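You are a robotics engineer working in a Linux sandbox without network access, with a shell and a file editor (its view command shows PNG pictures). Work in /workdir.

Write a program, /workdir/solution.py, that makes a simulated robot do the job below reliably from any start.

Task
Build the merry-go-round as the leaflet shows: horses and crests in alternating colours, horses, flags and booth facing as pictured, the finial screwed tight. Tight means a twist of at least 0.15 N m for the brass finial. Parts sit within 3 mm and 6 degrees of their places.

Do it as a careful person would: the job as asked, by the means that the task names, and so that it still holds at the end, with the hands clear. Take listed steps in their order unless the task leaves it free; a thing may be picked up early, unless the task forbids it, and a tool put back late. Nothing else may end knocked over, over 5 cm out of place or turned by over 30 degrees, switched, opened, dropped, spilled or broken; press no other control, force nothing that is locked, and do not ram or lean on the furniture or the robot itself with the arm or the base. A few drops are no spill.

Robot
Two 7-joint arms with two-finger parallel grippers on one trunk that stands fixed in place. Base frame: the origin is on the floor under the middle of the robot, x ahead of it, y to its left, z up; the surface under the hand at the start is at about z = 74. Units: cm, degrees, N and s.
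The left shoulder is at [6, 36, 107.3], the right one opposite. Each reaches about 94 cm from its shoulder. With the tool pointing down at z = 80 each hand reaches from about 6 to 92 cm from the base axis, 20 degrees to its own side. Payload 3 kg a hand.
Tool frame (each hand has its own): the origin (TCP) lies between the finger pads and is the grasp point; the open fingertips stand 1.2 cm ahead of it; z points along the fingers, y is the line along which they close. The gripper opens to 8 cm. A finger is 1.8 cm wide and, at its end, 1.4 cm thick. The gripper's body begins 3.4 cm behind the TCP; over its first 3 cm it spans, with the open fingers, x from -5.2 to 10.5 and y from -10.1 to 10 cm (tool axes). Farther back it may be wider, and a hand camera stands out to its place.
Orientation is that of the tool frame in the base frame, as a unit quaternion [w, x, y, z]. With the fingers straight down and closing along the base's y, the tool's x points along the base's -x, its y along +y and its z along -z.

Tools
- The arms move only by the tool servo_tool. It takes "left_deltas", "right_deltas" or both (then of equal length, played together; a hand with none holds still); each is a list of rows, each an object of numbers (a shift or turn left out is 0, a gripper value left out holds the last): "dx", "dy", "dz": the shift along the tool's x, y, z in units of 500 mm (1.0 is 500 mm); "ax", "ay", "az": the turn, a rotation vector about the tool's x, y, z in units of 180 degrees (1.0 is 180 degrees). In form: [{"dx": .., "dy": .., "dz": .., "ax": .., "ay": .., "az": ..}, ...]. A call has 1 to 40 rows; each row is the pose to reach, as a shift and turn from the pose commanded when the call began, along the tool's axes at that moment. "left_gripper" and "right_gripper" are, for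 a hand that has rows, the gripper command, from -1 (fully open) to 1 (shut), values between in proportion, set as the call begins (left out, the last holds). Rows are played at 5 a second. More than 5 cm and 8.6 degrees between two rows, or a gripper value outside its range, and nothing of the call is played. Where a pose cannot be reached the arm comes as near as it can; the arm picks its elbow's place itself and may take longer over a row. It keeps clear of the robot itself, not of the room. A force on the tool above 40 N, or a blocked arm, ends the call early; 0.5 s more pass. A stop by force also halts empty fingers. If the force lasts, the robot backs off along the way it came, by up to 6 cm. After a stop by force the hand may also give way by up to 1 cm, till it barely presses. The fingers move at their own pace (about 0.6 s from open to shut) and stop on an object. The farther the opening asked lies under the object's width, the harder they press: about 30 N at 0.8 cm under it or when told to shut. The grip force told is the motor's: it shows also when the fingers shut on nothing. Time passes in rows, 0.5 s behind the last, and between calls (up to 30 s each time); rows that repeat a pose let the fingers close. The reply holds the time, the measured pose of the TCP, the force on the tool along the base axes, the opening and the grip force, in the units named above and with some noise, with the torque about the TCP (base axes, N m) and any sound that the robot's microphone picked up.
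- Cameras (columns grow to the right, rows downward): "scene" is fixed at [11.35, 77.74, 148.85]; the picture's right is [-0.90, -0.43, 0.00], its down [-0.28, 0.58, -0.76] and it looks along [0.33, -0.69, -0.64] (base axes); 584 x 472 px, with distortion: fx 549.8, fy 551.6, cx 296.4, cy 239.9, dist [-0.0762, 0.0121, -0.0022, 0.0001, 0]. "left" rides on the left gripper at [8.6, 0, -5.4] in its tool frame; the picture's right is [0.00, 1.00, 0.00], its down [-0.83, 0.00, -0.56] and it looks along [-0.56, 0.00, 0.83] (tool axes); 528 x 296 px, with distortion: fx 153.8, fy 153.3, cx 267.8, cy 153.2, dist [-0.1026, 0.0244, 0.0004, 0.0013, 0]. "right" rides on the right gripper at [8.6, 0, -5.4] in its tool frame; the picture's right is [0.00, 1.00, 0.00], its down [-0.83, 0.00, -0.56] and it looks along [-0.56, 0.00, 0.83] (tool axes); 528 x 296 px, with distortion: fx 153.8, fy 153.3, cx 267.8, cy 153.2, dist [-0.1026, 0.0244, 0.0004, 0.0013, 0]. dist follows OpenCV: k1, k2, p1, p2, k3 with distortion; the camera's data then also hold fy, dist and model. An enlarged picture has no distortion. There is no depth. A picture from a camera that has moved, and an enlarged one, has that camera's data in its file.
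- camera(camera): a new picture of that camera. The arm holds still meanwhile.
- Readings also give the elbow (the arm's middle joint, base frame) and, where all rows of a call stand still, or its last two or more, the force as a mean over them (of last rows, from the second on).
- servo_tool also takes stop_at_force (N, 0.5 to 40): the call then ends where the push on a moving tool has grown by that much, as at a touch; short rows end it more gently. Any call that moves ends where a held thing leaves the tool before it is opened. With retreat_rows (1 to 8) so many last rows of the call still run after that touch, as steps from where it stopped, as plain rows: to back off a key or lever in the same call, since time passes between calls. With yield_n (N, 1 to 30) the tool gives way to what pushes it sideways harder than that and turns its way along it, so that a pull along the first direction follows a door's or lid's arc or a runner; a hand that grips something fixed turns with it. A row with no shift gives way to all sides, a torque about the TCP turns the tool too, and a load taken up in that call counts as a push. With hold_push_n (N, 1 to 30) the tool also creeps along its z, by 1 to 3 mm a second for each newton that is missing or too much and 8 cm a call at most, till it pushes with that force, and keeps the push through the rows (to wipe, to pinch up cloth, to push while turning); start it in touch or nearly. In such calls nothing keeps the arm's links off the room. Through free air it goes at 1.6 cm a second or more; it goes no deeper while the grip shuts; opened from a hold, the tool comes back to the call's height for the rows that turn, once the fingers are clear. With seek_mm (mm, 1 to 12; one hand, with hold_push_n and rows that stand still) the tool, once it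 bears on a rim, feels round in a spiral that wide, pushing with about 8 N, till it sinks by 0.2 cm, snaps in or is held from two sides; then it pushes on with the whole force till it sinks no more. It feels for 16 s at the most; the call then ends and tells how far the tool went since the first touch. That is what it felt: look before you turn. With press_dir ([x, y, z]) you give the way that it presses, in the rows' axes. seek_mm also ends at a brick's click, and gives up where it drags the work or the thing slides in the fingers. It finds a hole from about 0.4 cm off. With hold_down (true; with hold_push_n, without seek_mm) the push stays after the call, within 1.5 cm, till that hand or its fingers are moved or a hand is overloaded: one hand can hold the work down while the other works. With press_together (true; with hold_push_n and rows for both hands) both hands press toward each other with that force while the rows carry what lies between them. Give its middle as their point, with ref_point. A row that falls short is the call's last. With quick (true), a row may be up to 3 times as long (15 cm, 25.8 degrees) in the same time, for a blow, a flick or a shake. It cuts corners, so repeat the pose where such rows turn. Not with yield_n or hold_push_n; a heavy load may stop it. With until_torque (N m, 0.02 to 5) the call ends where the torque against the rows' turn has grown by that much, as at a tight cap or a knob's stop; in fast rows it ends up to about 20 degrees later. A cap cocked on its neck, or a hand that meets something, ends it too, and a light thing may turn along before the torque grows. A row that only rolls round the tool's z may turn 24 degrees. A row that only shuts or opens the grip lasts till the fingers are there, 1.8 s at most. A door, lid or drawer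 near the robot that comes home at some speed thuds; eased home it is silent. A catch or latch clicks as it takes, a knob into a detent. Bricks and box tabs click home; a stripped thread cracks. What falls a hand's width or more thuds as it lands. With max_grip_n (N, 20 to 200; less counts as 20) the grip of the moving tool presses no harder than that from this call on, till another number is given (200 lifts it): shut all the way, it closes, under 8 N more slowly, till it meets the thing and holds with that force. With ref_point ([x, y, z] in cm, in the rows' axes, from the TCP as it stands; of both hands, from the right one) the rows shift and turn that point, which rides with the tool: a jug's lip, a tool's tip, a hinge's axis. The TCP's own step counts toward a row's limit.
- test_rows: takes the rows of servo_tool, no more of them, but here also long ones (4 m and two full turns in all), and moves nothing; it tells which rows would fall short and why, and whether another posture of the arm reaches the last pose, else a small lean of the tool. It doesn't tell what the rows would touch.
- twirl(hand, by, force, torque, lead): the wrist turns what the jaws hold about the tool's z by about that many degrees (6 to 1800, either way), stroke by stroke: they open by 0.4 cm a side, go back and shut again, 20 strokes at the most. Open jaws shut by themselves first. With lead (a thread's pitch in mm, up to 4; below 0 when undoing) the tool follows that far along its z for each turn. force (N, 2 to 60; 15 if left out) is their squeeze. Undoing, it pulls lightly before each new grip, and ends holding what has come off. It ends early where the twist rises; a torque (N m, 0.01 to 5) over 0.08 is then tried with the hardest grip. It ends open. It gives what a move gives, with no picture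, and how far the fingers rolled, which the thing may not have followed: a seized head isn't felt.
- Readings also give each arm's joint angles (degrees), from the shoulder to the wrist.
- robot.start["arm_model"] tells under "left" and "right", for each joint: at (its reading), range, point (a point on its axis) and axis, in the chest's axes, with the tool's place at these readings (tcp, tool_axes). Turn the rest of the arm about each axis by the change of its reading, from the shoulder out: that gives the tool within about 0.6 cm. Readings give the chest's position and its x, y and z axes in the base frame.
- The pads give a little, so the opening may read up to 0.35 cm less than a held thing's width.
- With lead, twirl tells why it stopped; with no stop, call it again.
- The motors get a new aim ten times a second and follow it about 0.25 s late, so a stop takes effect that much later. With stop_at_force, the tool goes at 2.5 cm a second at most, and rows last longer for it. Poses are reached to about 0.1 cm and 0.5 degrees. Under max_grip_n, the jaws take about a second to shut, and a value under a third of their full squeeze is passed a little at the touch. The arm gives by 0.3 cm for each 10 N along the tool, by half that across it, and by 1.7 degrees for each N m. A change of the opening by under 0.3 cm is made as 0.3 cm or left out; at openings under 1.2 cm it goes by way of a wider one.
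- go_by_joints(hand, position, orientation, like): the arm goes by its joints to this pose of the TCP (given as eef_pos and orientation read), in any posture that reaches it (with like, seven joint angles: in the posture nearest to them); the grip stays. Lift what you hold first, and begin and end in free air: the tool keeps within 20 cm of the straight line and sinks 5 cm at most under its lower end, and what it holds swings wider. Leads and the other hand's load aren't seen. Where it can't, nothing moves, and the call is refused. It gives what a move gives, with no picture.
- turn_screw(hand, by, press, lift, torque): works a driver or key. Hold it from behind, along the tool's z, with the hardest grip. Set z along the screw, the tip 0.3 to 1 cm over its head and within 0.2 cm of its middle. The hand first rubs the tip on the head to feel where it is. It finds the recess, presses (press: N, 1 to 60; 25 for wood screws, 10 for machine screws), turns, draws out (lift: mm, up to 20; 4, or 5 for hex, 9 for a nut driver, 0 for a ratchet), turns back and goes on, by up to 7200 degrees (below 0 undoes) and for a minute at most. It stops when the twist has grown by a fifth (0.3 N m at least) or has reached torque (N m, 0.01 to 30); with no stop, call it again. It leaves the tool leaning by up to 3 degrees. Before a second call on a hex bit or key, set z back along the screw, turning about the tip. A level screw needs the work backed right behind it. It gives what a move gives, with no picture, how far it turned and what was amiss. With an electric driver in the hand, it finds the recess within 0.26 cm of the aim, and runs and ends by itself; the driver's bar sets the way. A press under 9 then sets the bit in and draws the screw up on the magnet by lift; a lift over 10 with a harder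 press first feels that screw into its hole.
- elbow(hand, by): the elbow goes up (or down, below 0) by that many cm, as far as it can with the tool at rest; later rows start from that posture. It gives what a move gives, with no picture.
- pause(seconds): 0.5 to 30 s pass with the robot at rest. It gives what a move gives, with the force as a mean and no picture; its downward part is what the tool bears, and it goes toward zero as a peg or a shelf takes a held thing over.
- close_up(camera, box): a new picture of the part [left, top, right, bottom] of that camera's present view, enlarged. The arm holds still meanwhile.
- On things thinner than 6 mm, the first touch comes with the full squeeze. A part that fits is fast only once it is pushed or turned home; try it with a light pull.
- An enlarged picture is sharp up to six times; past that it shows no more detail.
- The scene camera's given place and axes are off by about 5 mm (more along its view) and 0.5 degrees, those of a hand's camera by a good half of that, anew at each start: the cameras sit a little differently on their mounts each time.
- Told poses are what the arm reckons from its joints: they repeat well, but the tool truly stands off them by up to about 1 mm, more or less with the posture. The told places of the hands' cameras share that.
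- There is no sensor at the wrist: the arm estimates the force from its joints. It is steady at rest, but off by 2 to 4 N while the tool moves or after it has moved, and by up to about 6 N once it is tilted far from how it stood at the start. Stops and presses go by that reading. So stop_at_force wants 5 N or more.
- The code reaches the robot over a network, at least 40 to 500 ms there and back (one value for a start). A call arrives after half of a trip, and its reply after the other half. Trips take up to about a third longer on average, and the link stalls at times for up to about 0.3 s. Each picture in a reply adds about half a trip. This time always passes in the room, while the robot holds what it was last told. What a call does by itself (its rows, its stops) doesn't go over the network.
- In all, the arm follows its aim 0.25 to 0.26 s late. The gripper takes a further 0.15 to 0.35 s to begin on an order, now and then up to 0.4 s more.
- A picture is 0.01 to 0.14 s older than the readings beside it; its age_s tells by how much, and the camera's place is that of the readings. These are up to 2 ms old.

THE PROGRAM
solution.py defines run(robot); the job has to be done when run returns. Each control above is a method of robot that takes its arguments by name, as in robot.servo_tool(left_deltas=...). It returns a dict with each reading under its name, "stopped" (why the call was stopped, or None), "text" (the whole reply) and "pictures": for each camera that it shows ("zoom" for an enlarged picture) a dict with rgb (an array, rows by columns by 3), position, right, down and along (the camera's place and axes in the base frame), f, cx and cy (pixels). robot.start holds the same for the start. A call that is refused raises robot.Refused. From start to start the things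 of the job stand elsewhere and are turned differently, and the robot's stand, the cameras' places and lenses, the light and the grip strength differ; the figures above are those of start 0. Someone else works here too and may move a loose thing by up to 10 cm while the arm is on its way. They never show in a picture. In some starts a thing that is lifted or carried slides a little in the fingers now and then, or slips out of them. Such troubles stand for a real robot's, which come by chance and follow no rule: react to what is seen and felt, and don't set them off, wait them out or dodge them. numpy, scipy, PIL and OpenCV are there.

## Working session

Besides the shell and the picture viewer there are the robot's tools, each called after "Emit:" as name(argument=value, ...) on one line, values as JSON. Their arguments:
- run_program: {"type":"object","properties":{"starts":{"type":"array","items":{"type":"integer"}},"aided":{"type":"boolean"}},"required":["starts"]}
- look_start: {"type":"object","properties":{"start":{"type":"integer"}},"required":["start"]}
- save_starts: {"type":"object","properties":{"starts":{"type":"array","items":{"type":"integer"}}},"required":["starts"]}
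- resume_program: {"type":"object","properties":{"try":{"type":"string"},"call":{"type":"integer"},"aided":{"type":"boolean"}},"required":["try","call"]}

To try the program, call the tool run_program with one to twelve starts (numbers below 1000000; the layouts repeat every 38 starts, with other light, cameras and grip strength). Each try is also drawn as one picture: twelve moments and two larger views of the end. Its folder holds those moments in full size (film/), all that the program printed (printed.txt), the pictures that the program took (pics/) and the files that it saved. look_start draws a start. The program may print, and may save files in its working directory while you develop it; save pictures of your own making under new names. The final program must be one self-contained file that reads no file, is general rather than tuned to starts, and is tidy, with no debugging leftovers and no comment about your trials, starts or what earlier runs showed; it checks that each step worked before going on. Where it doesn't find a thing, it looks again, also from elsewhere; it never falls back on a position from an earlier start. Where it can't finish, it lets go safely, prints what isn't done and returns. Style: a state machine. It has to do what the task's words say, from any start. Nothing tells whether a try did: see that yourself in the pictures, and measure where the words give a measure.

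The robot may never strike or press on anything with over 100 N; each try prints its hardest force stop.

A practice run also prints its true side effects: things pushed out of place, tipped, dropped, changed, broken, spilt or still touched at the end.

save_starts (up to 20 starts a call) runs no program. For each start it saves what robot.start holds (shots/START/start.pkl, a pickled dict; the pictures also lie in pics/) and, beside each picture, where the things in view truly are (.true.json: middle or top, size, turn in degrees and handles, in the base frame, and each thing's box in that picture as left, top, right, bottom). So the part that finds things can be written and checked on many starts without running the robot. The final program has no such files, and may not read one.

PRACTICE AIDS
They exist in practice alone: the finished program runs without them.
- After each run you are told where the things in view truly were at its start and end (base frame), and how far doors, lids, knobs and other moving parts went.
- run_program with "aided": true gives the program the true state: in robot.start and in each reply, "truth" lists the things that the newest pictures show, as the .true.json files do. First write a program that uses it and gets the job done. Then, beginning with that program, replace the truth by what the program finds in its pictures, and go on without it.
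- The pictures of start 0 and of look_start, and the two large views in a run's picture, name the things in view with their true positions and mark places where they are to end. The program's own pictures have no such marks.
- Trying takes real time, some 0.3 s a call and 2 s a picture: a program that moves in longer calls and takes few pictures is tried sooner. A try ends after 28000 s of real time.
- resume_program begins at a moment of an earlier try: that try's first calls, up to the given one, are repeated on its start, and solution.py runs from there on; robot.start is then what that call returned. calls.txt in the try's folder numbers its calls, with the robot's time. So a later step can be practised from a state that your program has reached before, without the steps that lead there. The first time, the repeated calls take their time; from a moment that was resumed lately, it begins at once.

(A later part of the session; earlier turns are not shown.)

```bash
cd /workdir; cat src/60_job.py
```

```text
# ---------------------------------------------------------------- the job

class State(Enum):
    FIND_PLINTH = auto()
    CALIBRATE = auto()
    SURVEY = auto()
    SEARCH = auto()
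    PLAN = auto()
    APPROACH = auto()
    GRASP = auto()
    LIFT = auto()
    CARRY = auto()
    ALIGN = auto()
    INSERT = auto()
    SCREW = auto()
    REGRIP = auto()
    PUT_BACK = auto()
    RECOVER = auto()
    RELEASE = auto()
    CHECK = auto()
    STRAIGHTEN = auto()
    INSPECT = auto()
    FINISH = auto()
    DONE = auto()


# By how much a held part may be off, in the tool's axes: as it was gripped, and after it has slid.
GRIPPED = (0.08, 0.03, 0.08, 0.5, 1.0, 1.0)
SLID = (0.4, 0.05, 0.4, 1.0, 8.0, 2.0)
# The play of a part in its seat, and how it may stand there when it has just been let go.
SEATED = (0.05, 0.05, 0.05, 0.5, 0.5, 2.0)
LET_GO = (0.15, 0.1, 0.15, 1.5, 2.5, 3.0)
# Where a camera looks at the table from, as (distance, yaw, lean), the best stands first.
STANDS = [(38, -50, 10), (40, 0, 14), (38, 50, 10), (30, 0, -12), (34, 100, 0), (34, -100, 0),
          (32, 40, -15), (32, -40, -15), (34, -150, -5)]
MOST_ATTEMPTS, MOST_PINCHES = 15, 6
PITCH, STROKE, MOST_STROKES = 0.1, 240, 18
# Grip forces in N. With the lesser one the fingers slide on the tight finial before the plinth turns along.
FULL_GRIP, SCREW_GRIP, PINCH_GRIP = 200, 32, 20


class Job:
    def __init__(self, robot):
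        self.robot, readings = robot, dict(robot.start)
        self.arms = {name: Arm(robot, name, readings) for name in SIDE}
        self.world = World(74.0)
        self.plinth = Seat(PLINTH, np.eye(4), entry=0.0)
        self.seats = leaflet_seats(self.plinth)
        self.move = None         # the move under way
        self.failed = []         # arms and grips that came to nothing
        self.missing = []        # the kinds to search for, each with the place to begin
        self.least_edges = 0.56  # the share of its edges by which a loose part is believed to be there
        self.is_tight = False

    def run(self):
        state = State.FIND_PLINTH
        while state is not State.DONE:
            try:
                state = getattr(self, state.name.lower())()
            except Dropped:
                state = State.RECOVER
            except self.robot.Refused as refusal:
                print("refused:", refusal)
                state = State.DONE if state is State.FINISH else State.FINISH
        self.report()

    def report(self):
        undone = [seat.kind.name for seat in self.seats if seat.thing is None or seat.is_off or seat.is_askew]
        print("Not done: " + ", ".join(undone) if undone else "The merry-go-round is built and its finial is tight.")

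    # ---- getting about

    def fly(self, arm, goal, gap=None):
        route = find_route(self.world, arm, goal, max(arm.gap, gap or 0))
        return route is not None and not arm.play(route, gap)

    def is_free(self, arm, tool):
        return Room(self.world, [arm.load]).of_both(tool, 8.0, arm.load) > 1.5

    def sidestep(self, arm):
        """Takes a hand that has no way to its rest a little way in some direction, mostly to its own side."""
        stands = (shift(*step) @ arm.aim for step in RANDOM.normal((0, 7 * SIDE[arm.name], 3), 5, (12, 3)))
        return any(self.is_free(arm, stand) and self.fly(arm, stand) for stand in stands)

    def park(self, arm, posture=None):
        """Takes an arm to its rest, and there into a given posture or out of a wound-up one; tells whether it got there."""
        pose, sidesteps = rest_pose(arm), 0
        while not (near(arm.aim, pose, 1, 5) or self.fly(arm, pose)):
            sidesteps += 1
            if sidesteps > 4 or not self.sidestep(arm):
                return False
        if posture is not None or is_wound_up(arm):
            posture = rest_postures(arm)[0] if posture is None else posture
            with suppress(self.robot.Refused):
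                arm.act("go_by_joints", position=pose[:3, 3].tolist(), orientation=[0, 0, 1, 0], like=posture.tolist())
        return True

    def travel(self, arm, goal, gap=None):
        """Takes a hand to a pose by a clear route, with the other arm out of the way."""
        for other in self.arms.values():
            if other is not arm:
                self.park(other)
        return self.fly(arm, goal, gap)

    def get_to(self, arm, goal, gap=None, posture=None):
        """Travels to a pose; if there is no direct route, by way of the arm's rest."""
        return self.travel(arm, goal, gap) or self.park(arm, posture) and self.travel(arm, goal, gap)

    def visit(self, arm, stands, count, gap=None):
        """Takes a hand to the first so many of these poses that are free and in reach, one by one."""
        return islice((stand for stand in stands if self.is_free(arm, stand) and self.travel(arm, stand, gap)), count)

    def look_round(self, arm, centre, reach, count, swing=0.0):
        """Enlarged and wide pictures, by turns, of the table round a centre."""
        stands = [viewpoint(centre, distance, yaw * SIDE[arm.name] + swing, lean) for distance, yaw, lean in STANDS]
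        square = centre + grid((-reach, reach), (-reach, reach), (0,))
        return [view for _ in self.visit(arm, stands, count, 8.0)
                for view in (arm.look_closely(square, 1.0), arm.look())]

    def look_down_on(self, arm, thing, count=1):
        """More pictures of a thing, from above and from other sides."""
        stands = [viewpoint(thing.middle, distance, yaw_of(arm.aim) - 180 + side)
                  for distance, side in product((18, 24, 30), (35, -35, 80, -80))]
        return [arm.look_closely(np.r_[thing.skin, ball(thing.middle, 3)], 1.5) for _ in self.visit(arm, stands, count)]

    def arm_for(self, point):
        return self.arms["left" if point[1] > self.plinth.thing.middle[1] else "right"]

    # ---- finding things

    def find_plinth(self):
        self.plinth.attempts += 1
        pictures, ahead, found = self.robot.start["pictures"], np.array([60, 0, self.world.table]), []
        if not self.world.things:
            views = [scene_view(pictures["scene"])] + [arm.view_of(pictures[name]) for name, arm in self.arms.items()]
            found = self.world.gather([PLINTH], 1, views, ahead, 35)
        self.world.things = found
        for arm in self.arms.values():
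            found = found or self.world.gather([PLINTH], 1, self.look_round(arm, ahead + (0, 0, 8), 24, 3), ahead, 35)
        if not found or self.plinth.attempts > 3:
            return State.FINISH
        self.plinth.thing = found[0]
        self.world.add(LEAFLET, standing(*(found[0].middle[:2] + (17, 0)), self.world.table, -90))
        return State.CALIBRATE

    def calibrate(self):
        """Finds, by the plinth and the finger pads, how each camera sits and how it tints colours."""
        world, plinth = self.world, self.plinth.thing
        for name, arm in self.arms.items():
            stands = [viewpoint(plinth.middle, 24, yaw * SIDE[name]) for yaw in (55, -10, -85, 20, -45, 100, -130)]
            views = [arm.look_closely(plinth.skin, 1.1) for _ in self.visit(arm, stands, 3, 5.0)]
            pads = arm.look_closely(carry(arm.pose, pad_shape(arm.gap).ends))
            mount, found = find_mount(world, plinth, views, pads)
            if not found.is_sure:
                return State.FIND_PLINTH
            plinth.pose = standing(*found.pose[:3, 3], yaw_of(found.pose))
            arm.mount, arm.cast, world.table = mount, find_cast(views, plinth), found.pose[2, 3]
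        return State.SURVEY

    def survey(self):
        """Finds the leaflet, and on both sides of the plinth the mat with the parts."""
        world, middle = self.world, self.plinth.thing.middle
        centres = {name: np.array([middle[0] - 1, middle[1] + 30 * side, world.table]) for name, side in SIDE.items()}
        views = {name: self.look_round(self.arms[name], centres[name], 16, 4) for name in ("right", "left")}
        leaflet = world.all_of(LEAFLET)[0]
        world.locate(leaflet, views["left"][1::2] + views["right"][1::2],
                     (3, 5, 0.2, 0.3, 0.3, 7), [shift(2) @ leaflet.pose], tries=6)
        for name, centre in centres.items():
            for kinds, count in KIT[name]:
                if len(world.gather(kinds, count, views[name], centre, 12 if MAT in kinds else 25)) < count:
                    self.missing.append((kinds[0], centre))
            world.find_clutter(views[name], centre, 36)
        return State.PLAN

    def search(self):
        """Looks for the parts of one form: where one was last, and from there on all over the table."""
        world, plinth, (kind, last) = self.world, self.plinth.thing, self.missing.pop(0)
        centres = sorted((plinth.middle + (-2, y, 0) for y in (0, 29, -29, 54, -54)), key=lambda other: norm(other - last))
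        for x, y, _ in [last, *centres]:
            centre = np.array([x, y, world.table])
            arm = self.arm_for(centre)
            views = self.look_round(arm, centre, 14, 4, RANDOM.uniform(-20, 20))
            if abs(y - plinth.middle[1]) > 45:
                world.find_clutter(views, centre, 18)
            if world.find_again(plinth, views) if kind is PLINTH else self.find_rest(arm, kind, views, centre):
                return State.PLAN
        self.least_edges -= 0.05
        return State.PLAN

    def find_rest(self, arm, kind, views, centre):
        """Counts in what is seen of a form and bears a closer look; tells whether all are there."""
        world = self.world
        world.take_stock(kind, views, centre)
        for askew in (False, True):
            for thing in world.gather(family_of(kind), world.lacks(kind), views, centre, 20, askew):
                if not self.is_seen(arm, thing, self.look_down_on(arm, thing, 2)):
                    world.things.remove(thing)
        return not world.lacks(kind)

    def is_seen(self, arm, thing, views):
        """Measures a loose part and tells whether it is there, as it was thought to be or otherwise."""
        found = self.world.locate(thing, views, ROUGH, thing.kind.mistakable(thing.pose))
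        if not (found.is_fair and found.edges > self.least_edges):
            views += self.look_down_on(arm, thing, 2) if len(views) < 2 else []
            if thing.kind is PLINTH or not self.world.resettle(thing, views, self.least_edges):
                return False
        thing.kind = self.world.recognise(thing.kind, thing.pose, views, [thing])
        return True

    def lose(self, thing):
        self.missing.append((thing.kind, thing.middle))
        return State.SEARCH

    # ---- choosing the next move

    def free(self, kind):
        return [thing for thing in self.world.all_of(kind) if thing.carrier is None]

    def next_seat(self):
        """The first empty seat, after counting in each part that has been seen to sit in its own."""
        for seat in self.seats:
            for thing in self.free(seat.kind):
                if seat.thing is None and seat.holds(thing.pose) and (seat.kind is not FINIAL or self.is_tight):
                    seat.take(thing)
            if seat.thing is None:
                return seat
        return None

    def moves_for(self, seat):
        """Moves towards filling a seat, or None in their stead.

        First the plinth is set straight, and strays are taken from its side before the carousel shuts them in.
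        """
        world, plinth = self.world, self.plinth.thing
        planner = Planner(world, self.arms.values(), self.failed, 0.6 if seat.attempts < 4 else -0.2)
        if seat is self.seats[0] and seat.attempts < 3 and not planner.is_handy(plinth):
            yield planner.choose([plinth], planner.handy_places(plinth))
        for thing in world.things:
            is_stray = world.level(thing.middle) == world.table and norm((thing.middle - plinth.middle)[:2]) < 20
            if is_stray and thing.kind.tilts and thing.carrier is None:
                yield planner.move_to(seat, [thing]) if thing.kind is seat.kind else planner.move_aside(thing, None)
                yield planner.make_way(thing, self.seats)
        yield planner.move_to(seat, self.free(seat.kind))
        for thing in self.free(seat.kind):
            yield planner.make_way(thing, self.seats)

    def plan(self):
        if self.missing:
            return State.SEARCH
        seat = self.next_seat()
        for other in self.seats:
            if other.is_askew and other.pinches < MOST_PINCHES:
                other.pinches += 1
                self.move = Planner(self.world, self.arms.values(), [], 0.0).choose([other.thing], [(other, 0.0)])
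                if self.move:
                    return State.STRAIGHTEN
        if (seat is None or seat.kind is COLUMN) and any(other.thing and other.is_new for other in self.seats):
            return State.INSPECT
        if seat is None or seat.attempts >= MOST_ATTEMPTS:
            return State.FINISH
        seat.attempts += 1
        self.move = next(filter(None, self.moves_for(seat)), None)
        if self.move:
            for other in self.seats:
                if other.thing is self.move.thing:
                    other.vacate()
            return State.APPROACH
        seat.attempts += 2
        self.failed = []
        self.missing.append((seat.kind, [*self.free(seat.kind), self.plinth.thing][0].middle))
        return State.SEARCH

    # ---- picking a part up

    def hover(self, tool):
        """Takes the open hand of a move to just short of a pose."""
        move = self.move
        if move.posture is not None:
            self.park(move.arm, move.posture)
        return self.get_to(move.arm, drawn_back(tool, HOVER), move.wide, move.posture)

    def approach(self):
        """Hovers over the part and makes sure of what and where it is."""
        move, arm, thing = self.move, self.move.arm, self.move.thing
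        thing.pose = move.start
        if not self.hover(move.pick):
            self.failed.append((arm, move.pick))
            return State.PLAN
        move.views = [arm.look_closely(thing.skin, 1.3)]
        if is_low(move.views[0]):
            move.views += self.look_down_on(arm, thing)
        if not self.is_seen(arm, thing, move.views):
            if thing.kind is not PLINTH:
                self.world.things.remove(thing)
            return self.lose(thing)
        if thing.kind is not move.seat.kind or not near(move.start, thing.pose, 0.5, 6):
            return State.PLAN
        move.start = thing.pose
        return State.GRASP if len(move.views) == 1 or self.travel(arm, drawn_back(move.pick, HOVER)) else State.PLAN

    def grasp(self):
        move, world = self.move, self.world
        arm, thing, pick = move.arm, move.thing, move.pick
        arm.move(drawn_back(pick, 3), pick, step=0.5, stop_at_force=8)
        if move.grip.grazes and arm.move(raised(pick, -0.45), step=0.1, stop_at_force=6):
            arm.move(raised(arm.pose, 0.1))
        views = [arm.look_closely(thing.skin)]
        if near(arm.pose, pick, 0.25 + 0.25 * move.grip.grazes, 2) and world.locate(thing, views, CLOSE).is_fair:
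            if is_low(views[0]):
                world.locate(thing, views + move.views, CLOSE)
            holder = world.holder_of(thing)
            if holder and tilt_of(thing.pose) < 3:
                holder.pose = standing(*thing.pose[:3, 3], yaw_of(thing.pose))
            if self.take_hold(FULL_GRIP):
                is_on_stud = thing.kind is FINIAL and move.seat.base and apart(thing.pose, move.seat.pose)[0] < 0.7
                return State.SCREW if is_on_stud else State.LIFT
            arm.set_gap(move.wide)
        arm.move(drawn_back(pick, HOVER), step=1.0)
        self.failed.append((arm, pick))
        return State.PLAN

    def take_hold(self, force):
        """Shuts the fingers, which draw the part into their middle; tells whether they hold it."""
        move, arm, thing = self.move, self.move.arm, self.move.thing
        if arm.set_gap(0.0, max_grip_n=force) or not self.is_held():
            return False
        offset = untwist(inv(move.grip.pose) @ inv(thing.pose) @ arm.pose) * (1, 0, 1, 0, 1, 0)
        move.held = inv(move.grip.pose @ twist(offset))
        arm.take(thing, move.held)
        return True

    def is_held(self):
        """Whether the fingers press on something as wide as the place of the grip."""
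        arm, width = self.move.arm, self.move.grip.width
        return max(width - 0.37, EMPTY_GAP) < arm.gap < width + 0.2 and arm.read("grip_force") > 8

    def find_in_hand(self, views):
        """Measures the held part anew; tells whether it is seen there."""
        move, thing = self.move, self.move.thing
        thing.local, options = move.held, {"frame": views[-1].tool @ shift(z=0.4), "poses": [move.arm.pose @ move.held]}
        found = self.world.locate(thing, views, GRIPPED, **options)
        if found.edges < 0.72:
            slid = self.world.locate(thing, views, SLID, keep=False, **options)
            if slid.is_fair and slid.edges > found.edges + 0.07:
                found, thing.pose = slid, slid.pose
        if not near(move.held, thing.local, 0.2, 3):
            move.held = thing.local
        return found.is_fair and self.is_held()

    def lift(self):
        arm, thing = self.move.arm, self.move.thing
        arm.move(raised(arm.aim, 1.2), step=0.3)
        arm.move(raised(arm.aim, 1.8), step=0.8)
        return State.CARRY if self.find_in_hand([arm.look_closely(thing.skin)]) else State.PUT_BACK

    # ---- bringing it to its seat

    def over_seat(self, height):
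        """The tool's pose that holds the part so high above its seat."""
        return raised(self.move.seat.pose, height) @ inv(self.move.thing.local)

    def height(self):
        return self.move.thing.pose[2, 3] - self.move.seat.pose[2, 3]

    def find_base(self, views):
        """Measures the carousel or the holder as a whole, and then the part that bears the seat."""
        base = self.move.seat.base.thing
        root = base.root
        level = standing(*root.pose[:2, 3], self.world.level(root.middle), yaw_of(root.pose))
        fits = [self.world.locate(root, views, CLOSE, [level], frame=level)]
        if len(self.world.group(root)) > 1:
            fits.append(self.world.locate(base, views, SEATED, alone=base is root))
        is_there = any(found.is_fair for found in fits)
        if root.kind is PLINTH and not is_there and not self.missing:
            self.lose(root)
        return is_there

    def carry(self):
        """A wide part hides its seat from the camera, so that is looked at from both sides first."""
        arm, thing, seat = self.move.arm, self.move.thing, self.move.seat
        if seat.base and thing.kind in DISCS:
            above = self.over_seat(seat.entry + 6)
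            sides = sorted((-16, 16), key=lambda side: apart(above @ shift(y=side), arm.aim))
            stands = [above @ shift(x, side, z) for x, z in ((-3, 0), (3, -5)) for side in sides]
            views = [arm.look_closely(ball(seat.pose[:3, 3], 6), 1.0) for _ in self.visit(arm, stands, 2)]
            if not self.find_base(views):
                return State.PUT_BACK
        arrived = self.is_held() and self.get_to(arm, self.over_seat(seat.entry + 2.5))
        return State.ALIGN if arrived else State.PUT_BACK

    def align(self):
        arm, thing, seat = self.move.arm, self.move.thing, self.move.seat
        if thing.kind is FINIAL and seat.base:
            back = self.wind_back()
            self.move.held = thing.local = thing.local @ turn(z=-back)
        for height in (seat.entry + 0.6, seat.entry + 0.3):
            views = [arm.look_closely(np.r_[thing.skin, ball(seat.pose[:3, 3], 4)], 1.0)]
            if not self.find_in_hand(views) or seat.base and thing.kind not in DISCS and not self.find_base(views):
                return State.PUT_BACK
            arm.move(self.over_seat(height), step=0.5, angle=3, stop_at_force=8)
        return State.INSERT

    def push_down(self):
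        """Lowers the part, going on from wherever a bevel has nudged it, until it is home or stuck."""
        arm, last = self.move.arm, np.inf
        while 0.12 < self.height() < last - 0.08:
            last = self.height()
            arm.move(raised(arm.aim, -last - 0.1), step=0.15, stop_at_force=8)

    def insert(self):
        move, arm, seat = self.move, self.move.arm, self.move.seat
        self.push_down()
        if move.thing.kind is FINIAL and seat.base:
            return State.SCREW
        if self.height() > 0.25 and seat.base:
            arm.play([arm.aim] * 3, hold_push_n=9, seek_mm=3, press_dir=(-arm.aim[2, :3]).tolist())
            self.push_down()
        if self.height() < 0.35:
            return State.RELEASE
        move.misses += 1
        arm.move(self.over_seat(seat.entry + 2.5), step=0.5)
        return State.CARRY if move.misses < 3 else State.PUT_BACK

    def put_back(self):
        """Gives up a move: the part goes back to where it was taken."""
        move, arm, thing = self.move, self.move.arm, self.move.thing
        self.failed.append((arm, move.pick))
        move.seat = Seat(thing.kind, move.start)
        self.get_to(arm, self.over_seat(move.seat.entry + 2.5))
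        self.find_in_hand([arm.look_closely(thing.skin, 1.3)])
        arm.move(self.over_seat(move.seat.entry + 0.3), step=0.5, angle=3, stop_at_force=8)
        self.push_down()
        return State.RELEASE

    def recover(self):
        """A part has slipped out of the fingers, and is looked for under them."""
        thing = self.move.thing
        self.move.arm.let_go(self.move.ajar)
        thing.pose = standing(*thing.pose[:2, 3], self.world.table, yaw_of(thing.pose))
        return self.lose(thing)

    def release(self):
        arm = self.move.arm
        arm.let_go(self.move.ajar)
        arm.move(drawn_back(arm.aim, 2), drawn_back(arm.aim, HOVER), step=1.0)
        return State.CHECK

    def check(self):
        """Measures how the part has come to rest; where that is in doubt, also from above."""
        arm, thing, seat = self.move.arm, self.move.thing, self.move.seat
        views = [arm.look_closely(np.r_[thing.skin, ball(seat.pose[:3, 3], 4)], 1.1)]
        for again in (False, True):
            if again:
                views += self.look_down_on(arm, thing)
            if seat.base:
                self.find_base(views)
                found = self.world.locate(thing, views, LET_GO, seat.stances, frame=seat.pose, tries=4)
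            else:
                upright = standing(*seat.pose[:3, 3], yaw_of(seat.pose))
                found = self.world.locate(thing, views, ROUGH, [seat.pose if lies(seat.pose) else upright])
            if found.is_fair and seat.holds(thing.pose):
                return State.PLAN
        return State.PLAN if self.is_seen(arm, thing, views) else self.lose(thing)

    def straighten(self):
        """Pinches a part that is askew in its socket, which stands it upright. The jolt may tip its neighbours."""
        move, arm, seat = self.move, self.move.arm, self.move.seat
        if not self.hover(move.place):
            return State.PLAN
        for back in (2.0, 0.0):
            views = [arm.look_closely(ball(seat.pose[:3, 3], 5), 1.0)]
            if not self.find_base(views) or arm.move(drawn_back(move.place, back), step=0.5, stop_at_force=8):
                break
        else:
            arm.set_gap(0.0, max_grip_n=PINCH_GRIP)
            if self.height() > 0.2:
                arm.move(raised(arm.aim, 0.05 - self.height()), step=0.15, stop_at_force=8)
        for other in self.seats:
            other.is_new |= other.base is seat.base
        seat.vacate()
        return State.RELEASE

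    # ---- the finial

    def wind_back(self):
        """Rolls the wrist back far enough for a stroke; tells by how much."""
        arm = self.move.arm
        back = float(np.clip(arm.joints[6] - arm.chain.range[6, 1] + 30 + STROKE, 1, 300))
        for _ in range(2):
            arm.play([arm.aim @ turn(z=-back / 2 * min(row / 8, 1)) for row in range(1, 10)])
        return back

    def wind(self, by, **options):
        """Turns the finial about its axis, following the thread."""
        arm, axis = self.move.arm, shift(*self.move.thing.pose[:3, 3])
        angles = np.r_[np.linspace(0, by, int(abs(by) / 8) + 2)[1:], by]
        return arm.play([axis @ standing(0, 0, -PITCH * angle / 360, -angle) @ inv(axis) @ arm.aim
                         for angle in angles], **options)

    def fingers_slide(self):
        """Whether the finial's ribs stay behind as the shut fingers turn on a little."""
        arm, thing = self.move.arm, self.move.thing
        before = arm.look_closely(thing.skin)
        self.wind(4)
        return rib_shift(before, arm.look_closely(thing.skin), thing.local) > 2.2

    def screw(self):
        """One stroke. The shut fingers slide on the finial only at well over the twist that is asked for."""
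        move = self.move
        move.strokes += 1
        resists = self.wind(STROKE, until_torque=0.45)
        if self.height() < 0.2:
            if resists:
                self.wind(8)     # a stop backs off a little
            resists = self.fingers_slide()
        move.slides = move.slides + 1 if resists else 0
        if not self.is_held():
            return State.PUT_BACK
        if move.slides >= 2 and self.height() < 0.2:
            self.is_tight = True
            self.wind(-2.5)      # the column goes back to the middle of its play
            return State.RELEASE
        if move.slides < 4 and move.strokes < MOST_STROKES:
            return State.REGRIP
        move.arm.act("twirl", by=-1800, lead=-10 * PITCH)
        move.strokes = move.slides = 0
        move.misses += 1
        return State.LIFT if move.arm.gap < move.grip.width + 0.2 and move.misses < 3 else State.RELEASE

    def regrip(self):
        move, arm, thing = self.move, self.move.arm, self.move.thing
        arm.let_go(move.ajar)
        self.wind_back()
        views = [arm.look_closely(np.r_[thing.skin, ball(move.seat.pose[:3, 3], 4)], 1.0)]
        self.find_base(views)
        if self.world.locate(thing, views, CLOSE).is_fair:
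            thing.pose = standing(*thing.pose[:3, 3], yaw_of(arm.aim @ inv(move.grip.pose)))
            arm.move(thing.pose @ move.grip.pose, step=0.2)
            if self.take_hold(SCREW_GRIP):
                return State.SCREW
        return State.RELEASE

    # ---- the end

    def look_over(self):
        """Pictures of the carousel from above and from round it, by both arms."""
        plinth, views = self.plinth.thing, []
        skin = np.concatenate([thing.skin for thing in self.world.group(plinth)])
        middle, top = (skin.min(0) + skin.max(0)) / 2, np.r_[plinth.pose[:2, 3], skin[:, 2].max() - 5]
        for arm in sorted(self.arms.values(), key=lambda arm: near(arm.aim, rest_pose(arm), 1, 5)):
            side = SIDE[arm.name]
            above = [viewpoint(top, 21, yaw * side, lean) for lean in (-20, 0) for yaw in (50, 90, 0)]
            around = [viewpoint(middle, distance, yaw * side, lean)
                      for distance, lean in ((26, 25), (30, 10)) for yaw in (-15, -75)]
            views += [arm.look_closely(ball(top, 8.5), 1.0) for _ in self.visit(arm, above, 1)]
            views += [arm.look_closely(skin, 1.05) for _ in self.visit(arm, around, 2)]
        return views

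    def inspect(self):
        """Measures each new part in its seat; one that is off and can be taken out is put in anew."""
        world, plinth, views = self.world, self.plinth.thing, self.look_over()
        world.locate(plinth, views, CLOSE)
        for base in dict.fromkeys(seat.base.thing for seat in self.seats if seat.thing and seat.is_new):
            world.locate(base, views, SEATED, alone=base is plinth)
        for seat in self.seats:
            if seat.thing is None or not seat.is_new:
                continue
            thing, seat.is_new = seat.thing, False
            found = world.locate(thing, views, LET_GO, seat.stances, frame=seat.pose, alone=True, keep=False)
            seat.is_off = found.support > 60 and not (found.is_fair and seat.holds(found.pose, 0.3, 6))
            if seat.is_off and thing.kind is not FINIAL and world.group(thing) == [thing]:
                seat.vacate()
                thing.pose = found.pose
                return self.lose(thing)
            if thing.kind.holder and found.is_fair and not seat.is_off:
                thing.pose = found.pose
        return State.PLAN

    def finish(self):
        """Sets down whatever is still held, and takes both hands clear."""
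        for arm in self.arms.values():
            if arm.load:
                arm.move(raised(arm.aim, self.world.table - arm.load.skin[:, 2].min()), step=0.5, stop_at_force=8)
                self.release()
        for arm in self.arms.values():
            self.park(arm)
        return State.DONE


def run(robot):
    Job(robot).run()
```

```bash
cd /workdir; cat src/50_plan.py
```

```text
# ---------------------------------------------------------------- planning

class Room:
    """Tells how far a hand, its wrist and its load keep from the things round them."""

    FAR = 3.0

    def __init__(self, world, without=(), margin=0.6):
        things = [thing for thing in world.things if thing.kind is not MAT and thing not in without]
        clouds = [(thing.skin, margin * (thing.kind is LEAFLET)) for thing in things] + [(world.clutter, 0.7)]
        self.points = np.concatenate([cloud for cloud, _ in clouds])
        self.padding = np.concatenate([np.full(len(cloud), padding) for cloud, padding in clouds])
        self.tree, self.level = cKDTree(self.points), world.level

    def of_balls(self, middles, radius):
        distance, index = self.tree.query(middles, distance_upper_bound=radius + self.FAR)
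        gaps = distance - np.r_[self.padding, 0][index]
        return min(gaps.min(), (middles[:, 2] - self.level(middles)).min()) - radius

    def of_hand(self, tool, gap):
        local = carry(inv(tool), self.points)
        close = (np.abs(local - (3, 0, -11)) < np.add((9, 10.5, 13), self.FAR)).all(1)
        local, padding, least = local[close], self.padding[close], self.FAR
        for pose, half, radius in finger_boxes(gap) + PALM + BRACKETS:
            core = np.subtract(half, radius)
            outside = np.abs((local - pose[:3, 3]) @ pose[:3, :3]) - core
            gaps = np.linalg.norm(np.maximum(outside, 0), axis=1) + np.minimum(outside.max(1), 0) - padding
            corners = carry(tool @ pose, CORNERS * core)
            above = (corners[:, 2] - self.level(corners)).min()
            least = min(least, gaps.min(initial=np.inf) - radius, above - radius)
        return least

    def of_wrist(self, chain, joints):
        points = chain.forward(joints)[1]
        return self.of_balls(points[4] + np.outer((0, 0.2, 0.4), points[3] - points[4]), 6.5)

    def of_both(self, tool, gap, load):
        spare = self.of_hand(tool, gap)
        return spare if load is None else min(spare, self.of_balls(carry(tool @ load.local, load.kind.shape.skin), 0))


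CORNERS = grid((-1, 1), (-1, 1), (-1, 1))


def drawn_back(tool, by):
    return tool @ shift(z=-by)


@dataclass
class Path:
    """Poses of the tool with the arm's joints at each."""
    poses: list
    postures: list
    strain: float = 0.0

    def on_to(self, chain, *stops):
        """This path continued through stops, turning whichever way round suits the wrist; or None."""
        path = self
        for stop in stops:
            if near(path.poses[-1], stop, 0.01, 0.05):
                continue
            options = []
            for long_way in (False, True):
                leg = between(path.poses[-1], stop, 3.5, 7.5, long_way)
                postures = chain.trace(leg, path.postures[-1])
                if postures:
                    strain = chain.strain(postures[-1]) + 0.2 * long_way
                    options.append(Path(path.poses + leg, path.postures + postures, max(path.strain, strain)))
                    if strain < 0.2:
                        break
            if not options:
                return None
            path = min(options, key=lambda option: option.strain)
        return path


def find_route(world, arm, goal, gap):
    """The lowest way to a pose that keeps clear of everything."""
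    room = Room(world, [arm.load])
    ends = [(tool, room.of_both(tool, gap, arm.load)) for tool in (arm.aim, goal)]

    def is_clear(tool, joints):
        wanted = min(1.5, *(spare - 0.2 + 0.05 * apart(tool, end)[0] for end, spare in ends))
        return room.of_both(tool, gap, arm.load) >= wanted and room.of_wrist(arm.chain, joints) > 0

    ways = product((0, 2, 4, 7, 11, 16, 22), (0, 6), (0, 4, -10)) if arm.chain.reaches(goal) else ()
    for lift, back, ahead in sorted(ways, key=lambda way: np.abs(way).sum()):
        first, last = drawn_back(arm.aim, back), drawn_back(goal, back)
        height = max(first[2, 3], last[2, 3]) + lift
        high = [shift(ahead, 0, height - tool[2, 3]) @ tool for tool in (first, last)]
        path = Path([arm.aim], [arm.joints]).on_to(arm.chain, first, *high, last, goal)
        if path and all(map(is_clear, path.poses[1:], path.postures[1:])) and arm.can_follow(path.poses):
            return path.poses[1:] + [goal]
    return None


def viewpoint(point, distance, yaw, lean=0.0):
    """The tool's pose for its camera to look at a point from a distance."""
    camera = pointing_down(0, 0, 0, yaw, lean) @ MOUNT
    return shift(*(point - camera[:3, 3] - distance * camera[:3, 2])) @ camera @ inv(MOUNT)


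def ball(middle, radius):
    return middle + radius * np.r_[np.eye(3), -np.eye(3)]


@dataclass(eq=False)
class Seat:
    """A place for a kind of part: on the part in another seat, or else in the base frame."""
    kind: Kind
    local: np.ndarray
    base: "Seat" = None
    thing: Thing = None
    entry: float = None
    attempts: int = 0
    pinches: int = 0
    is_new: bool = True      # not yet inspected
    is_off: bool = False     # found to be wrong, and past mending

    def __post_init__(self):
        self.entry = self.kind.entry if self.entry is None else self.entry

    @property
    def pose(self):
        return self.local if self.base is None else self.base.thing.pose @ self.local

    @property
    def stances(self):
        """The ways in which a part may come to stand here, the right one first."""
        leans = np.outer((1, -1), self.kind.play) if self.kind.holder else ()
        return [self.pose, self.pose @ turn(z=180),
                *(self.pose @ shift(z=0.35) @ turn(*lean) @ shift(z=-0.3) for lean in leans)]

    @property
    def is_askew(self):
        """Whether the part leans or rides high in its socket. A flag cannot lean far in its own."""
        if not (self.thing and self.kind.holder):
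            return False
        off = inv(self.pose) @ self.thing.pose
        return norm(off[:3, 3]) > 0.27 or tilt_of(off) > (6 if self.kind is FLAG else 3.5)

    def holds(self, pose, distance=0.25, angle=4.5):
        """Whether a part at this pose is in the seat. In a socket it may still be askew."""
        bounds = (0.45, 12) if self.kind.holder else (distance, angle)
        return any(near(other, self.pose, *bounds) for other in self.kind.alike(pose))

    def vacate(self):
        self.thing.pass_to(None)
        self.thing, self.is_new, self.is_off = None, True, False

    def take(self, thing):
        thing.pose = min(thing.kind.alike(thing.pose), key=lambda pose: apart(pose, self.pose)[1])
        thing.pass_to(self.base.thing)
        self.thing = thing


def open_seat(kind, place, local):
    """A seat on a bare top, for a thing at a pose in the frame of that place."""
    pose = place @ local
    return Seat(kind, raised(pose, place[2, 3] - kind.shape.lowest(pose)), entry=0.0)


def leaflet_seats(plinth):
    """The seats in the order of the leaflet's steps."""
    platform, column = Seat(PLATFORM, shift(z=2.2), plinth), Seat(COLUMN, shift(z=4.4), plinth)
    deck, canopy = Seat(DECK, shift(z=6.4), column), Seat(CANOPY, shift(z=6.9), column)
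    return [platform, *(Seat(HORSES[k % 2], local, platform) for k, local in enumerate(HORSE_SEATS)),
            column, deck, *(Seat(CRESTS[k % 2], local, deck) for k, local in enumerate(CREST_SEATS)),
            canopy, Seat(FINIAL, shift(z=3.5), canopy),
            Seat(BOOTH, BOOTH_SEAT, plinth), *(Seat(FLAG, local, plinth) for local in FLAG_SEATS)]


HOVER = 6.0
# Joint angles of the right arm at rest: with its elbow up, then swung outwards and inwards.
POSTURES = np.array([(-7, -15, -11, 143, -3, 52, -16), (59, -48, -71, 139, -49, 70, 18), (66, -64, -72, 137, -59, 82, 25),
                     (-94, -44, 69, 139, 45, 67, -52), (-101, -58, 72, 138, 56, 78, -60)], float)


def rest_pose(arm):
    return pointing_down(48, 50 * SIDE[arm.name], 102)


def rest_postures(arm):
    mirror = np.array([-SIDE[arm.name], 1] * 4)[:7]
    return [arm.chain.follow(rest_pose(arm), posture * mirror) for posture in POSTURES]


def is_wound_up(arm):
    return np.abs(arm.joints[[0, 2]]).max() > 80


@dataclass
class Move:
    """One way to bring a thing to a seat. Of the poses in which it looks alike, it is taken in one."""
    thing: Thing
    start: np.ndarray
    grip: Grip
    seat: Seat
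    cost: float
    wide: float = None               # the opening on the way in
    arm: Arm = None
    posture: np.ndarray = None       # to be taken first, at rest
    views: list = None               # of the thing where it is picked up
    held: np.ndarray = None          # the thing's pose in the hand
    misses: int = 0
    strokes: int = 0
    slides: int = 0

    @property
    def pick(self):
        return self.start @ self.grip.pose

    @property
    def place(self):
        return self.seat.pose @ self.grip.pose

    @property
    def ajar(self):
        return max(self.grip.width + 0.9, 2.2)


def is_workable(tool):
    """Whether the tool points downwards and closes about level."""
    return tool[2, 2] < -0.4 and abs(tool[2, 1]) < 0.45


def awkwardness(tool):
    """Grows from zero as the tool turns its camera from the robot's side, or closes on a slope."""
    return abs(wrap(yaw_of(tool) - 180)) / 400 + 4 * abs(tool[2, 1])


class Planner:
    """Chooses the thing, the grip, the arm and its posture for a seat."""

    LEAST_ROOM = 0.15

    def __init__(self, world, arms, failed, margin):
        self.world, self.arms, self.failed = world, arms, failed
        self.room_without = lru_cache(None)(lambda *things: Room(world, things, margin))
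        self.postures = lru_cache(None)(rest_postures)
        self.spares = {}

    def spare(self, room, tool, grip, gap, lift=0.0):
        """The least room that the hand has at a pose, on its way back from there, and above it."""
        tool = raised(tool, 0.4 * grip.grazes)
        key = room, gap, (tool + 1e-6).round(2).tobytes()
        if key not in self.spares:
            poses = [drawn_back(tool, by) for by in (0, 1, 2, 4, HOVER)]
            poses += [raised(tool, by) for by in np.arange(lift, 0.5, -1.5)]
            self.spares[key] = Room.FAR
            for pose in poses:
                if self.spares[key] > 0:
                    self.spares[key] = min(self.spares[key], room.of_hand(pose, gap))
        return self.spares[key]

    def opening(self, room, pick, grip):
        """The room at a pick with the fingers' opening; that is a narrow one only if it leaves more room."""
        wide, narrow = min(grip.width + 2.0, 8.0), max(grip.width + 1.0, 1.5)
        return max((self.spare(room, pick, grip, gap), gap) for gap in (wide, narrow))

    def picks(self, thing, loose):
        poses = ((start, grip, start @ grip.pose) for start in thing.kind.alike(thing.pose)
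                 for grip in thing.kind.grips if loose or not grip.loose)
        return [(start, grip, pick) for start, grip, pick in poses
                if is_workable(pick) and any(arm.chain.reaches(pick) for arm in self.arms)]

    def options(self, things, seats, loose=False):
        """The moves that leave room for the hand, cheapest first, each with the cost of its tightness."""
        moves = []
        for thing in things:
            for (start, grip, pick), (seat, cost) in product(self.picks(thing, loose), seats):
                place = seat.pose @ grip.pose
                if is_workable(place) and any(arm.chain.reaches(pick, place) for arm in self.arms):
                    looks_outwards = seat.base and seat.local[:2, 3] @ (seat.local @ grip.pose)[:2, 0] < -1
                    cost += grip.cost + awkwardness(pick) + awkwardness(place) + 0.6 * bool(looks_outwards)
                    cost += 0.01 * (pick[0, 3] + norm(pick[:3, 3] - place[:3, 3]))
                    moves.append(Move(thing, start, grip, seat, cost))
        for move in sorted(moves, key=lambda move: move.cost):
            spare, move.wide = self.opening(self.room_without(), move.pick, move.grip)
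            if spare > self.LEAST_ROOM:
                room = self.room_without(move.thing)
                spare = min(spare, self.spare(room, move.place, move.grip, move.ajar, move.seat.entry + 2.5))
            if spare > self.LEAST_ROOM:
                yield move, 1.5 * max(0.8 - spare, 0) + 8 * max(0.4 - spare, 0)

    def strain(self, move, chain, path):
        """How hard a move is on an arm that begins with a path; infinite if it cannot make it."""
        strain = 0.0
        for tool, room in ((move.pick, self.room_without()), (move.place, self.room_without(move.thing))):
            path = path.on_to(chain, raised(tool, 10), drawn_back(tool, HOVER), tool)
            if path is None or room.of_wrist(chain, path.postures[-1]) < 0.5:
                return np.inf
            strain += chain.strain(path.postures[-1])
            path = path.on_to(chain, raised(tool, 10))
            if path is None:
                return np.inf
        return strain + path.strain

    def beginnings(self, move):
        """The arms and postures that may begin a move, as (cost, arm, posture)."""
        for arm in self.arms:
            has_failed = any(other is arm and near(pick, move.pick, 1, 12) for other, pick in self.failed)
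            if arm.chain.reaches(move.pick, move.place) and not has_failed:
                across = 0.04 * max(-SIDE[arm.name] * (move.pick[1, 3] + move.place[1, 3]), 0)
                yield across + 0.5 * is_wound_up(arm), arm, None
                for number, posture in enumerate(self.postures(arm)):
                    yield across + 0.4 + 0.1 * number, arm, posture

    def choose(self, things, seats, loose=False):
        chosen, least = None, np.inf
        for move, tightness in islice(self.options(things, seats, loose), 60):
            if move.cost > least - 0.15:
                break
            for cost, arm, posture in sorted(self.beginnings(move), key=lambda beginning: beginning[0]):
                cost += move.cost + tightness
                if cost < least - 0.15:
                    path = Path([arm.aim], [arm.joints]) if posture is None else Path([rest_pose(arm)], [posture])
                    cost += self.strain(move, arm.chain, path)
                    if cost < least:
                        chosen, least = replace(move, arm=arm, posture=posture, cost=cost), cost
        return chosen

    def onward(self, kind, pose, goal):
        """The cost of going on from a pose to a seat, if there is one to go to."""
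        if goal is None:
            return 0.0
        options = self.options([Thing(kind, pose)], [(goal, 0.0)])
        return next((move.cost + tightness for move, tightness in options), np.inf)

    def empty_holders(self, thing, goal):
        world, kind = self.world, thing.kind
        taken = [world.holder_of(other) for other in world.all_of(*family_of(kind))]
        seats = [Seat(kind, local, Seat(holder.kind, holder.pose, thing=holder))
                 for holder in world.all_of(kind.holder) if holder not in taken for local in holder.kind.alike(np.eye(4))]
        return [(seat, self.onward(kind, seat.pose, goal)) for seat in seats]

    def free_places(self, thing):
        """Open places on the mats, each in a dozen turns."""
        room, steps = self.room_without(thing), np.arange(-9, 9.1, 3)
        places = np.concatenate([carry(mat.pose, grid(steps, steps, [MAT_HEIGHT])) for mat in self.world.all_of(MAT)])
        free = np.minimum(room.tree.query(places + (0, 0, 3))[0], 12)
        awkward = 0.1 * np.linalg.norm(places - thing.middle, axis=1) + 0.5 * np.maximum(52 - places[:, 0], 0)
        return [standing(*place, yaw) for place in places[np.argsort(awkward - free)[:2]] for yaw in range(0, 360, 30)]

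    def resting_places(self, thing, goal):
        """Where a thing may be stood up to be gripped anew, each with the cost of going on from there."""
        if thing.kind.holder:
            seats = self.empty_holders(thing, goal)
        else:
            tilts, seats = [(0, 0), *(ring(10, 4) if lies(thing.pose) else ())], []
            for upright in self.free_places(thing):
                cost = self.onward(thing.kind, upright, goal)
                seats += [(open_seat(thing.kind, upright, turn(*tilt, 0)), cost + 0.05 * norm(tilt)) for tilt in tilts]
        return [(seat, cost) for seat, cost in seats if cost < np.inf]

    def lying_places(self, thing):
        """Where a thing may be laid down again: best flat, and with its top towards the robot's middle."""
        poses = [(0.0, rest) for rest in thing.kind.rests()[1:] if tilt_of(rest) < 100]
        poses.append((1.0, shift(*-thing.middle) @ thing.pose))
        seats = [(open_seat(thing.kind, place, pose), cost) for place in self.free_places(thing) for cost, pose in poses]
        return [(seat, cost + 2 * seat.pose[:2, 2] @ unit(seat.pose[:2, 3])) for seat, cost in seats
                if not near(seat.pose, thing.pose, 5, 35)]

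    def stretch(self, plinth_pose):
        """How far the arms must stretch to the back of a carousel that stands at a pose."""
        return max(arm.chain.stretch(pointing_down(*plinth_pose[:3, 3] + (7, 0, 20))) for arm in self.arms)

    def is_handy(self, plinth):
        return abs(wrap(yaw_of(plinth.pose) + 90)) < 15 and self.stretch(plinth.pose) < ARM_LENGTH - 3

    def handy_places(self, plinth):
        """Where the plinth may stand between the mats, in easy reach and with its front to the robot."""
        room, seats = self.room_without(plinth), []
        foremost = max((mat.middle[0] - MAT_SIDE / 4 for mat in self.world.all_of(MAT)), default=plinth.middle[0])
        for offset in grid(np.arange(-10, 3, 2), np.arange(-6, 7, 2), (0,)):
            pose = standing(*(plinth.middle + offset), -90) @ shift(*-PLINTH.shape.middle)
            skin = carry(pose, PLINTH.shape.skin)
            spare = room.tree.query(skin)[0].min()
            on_table = plinth.middle[0] + offset[0] >= min(foremost, plinth.middle[0])
            if spare > 0.7 and on_table and np.all(self.world.level(skin) == self.world.table):
                cost = 0.1 * norm(offset) + 0.15 * max(6 - spare, 0) + 0.5 * max(self.stretch(pose) - ARM_LENGTH + 5, 0)
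                seats.append((Seat(PLINTH, pose), cost))
        return seats

    def move_aside(self, thing, goal):
        """A move that stands a thing up better for its seat, or else lays it down where it is easier to take."""
        move = self.choose([thing], self.resting_places(thing, goal), loose=True)
        if move is None and tilt_of(thing.pose) > 10:
            return self.choose([thing], self.lying_places(thing), loose=True)
        return move

    def blocker(self, thing):
        """The small part that must go before the hand has room at a thing, if there is one."""
        others = [other for other in self.world.things
                  if other.kind.tilts and other is not thing and self.world.group(other) == [other]]
        others = sorted(others, key=lambda other: norm(other.middle - thing.middle))[:5]
        for count, last in enumerate([None, *others]):
            room = self.room_without(*others[:count])
            if any(self.opening(room, pick, grip)[0] > 0.3 for _, grip, pick in self.picks(thing, True)):
                return last
        return None

    def make_way(self, thing, seats):
        """A move that takes the blocker of a thing aside, or else early to a socket of its own."""
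        other = self.blocker(thing)
        if other is None:
            return None
        aside = [(seat, cost) for seat, cost in self.resting_places(other, None)
                 if norm(seat.pose[:3, 3] - thing.middle) > 12]
        own = [(seat, 0.0) for seat in seats if seat.kind is other.kind and seat.base.thing and not seat.thing]
        return self.choose([other], aside) or self.choose([other], own if other.kind.holder and not other.carrier else [])

    def move_to(self, seat, things):
        """A move straight to the seat, or else one that brings a thing nearer to that."""
        move = self.choose(things, [(seat, 0.0)])
        for thing in things:
            move = move or self.move_aside(thing, seat)
        return move
```

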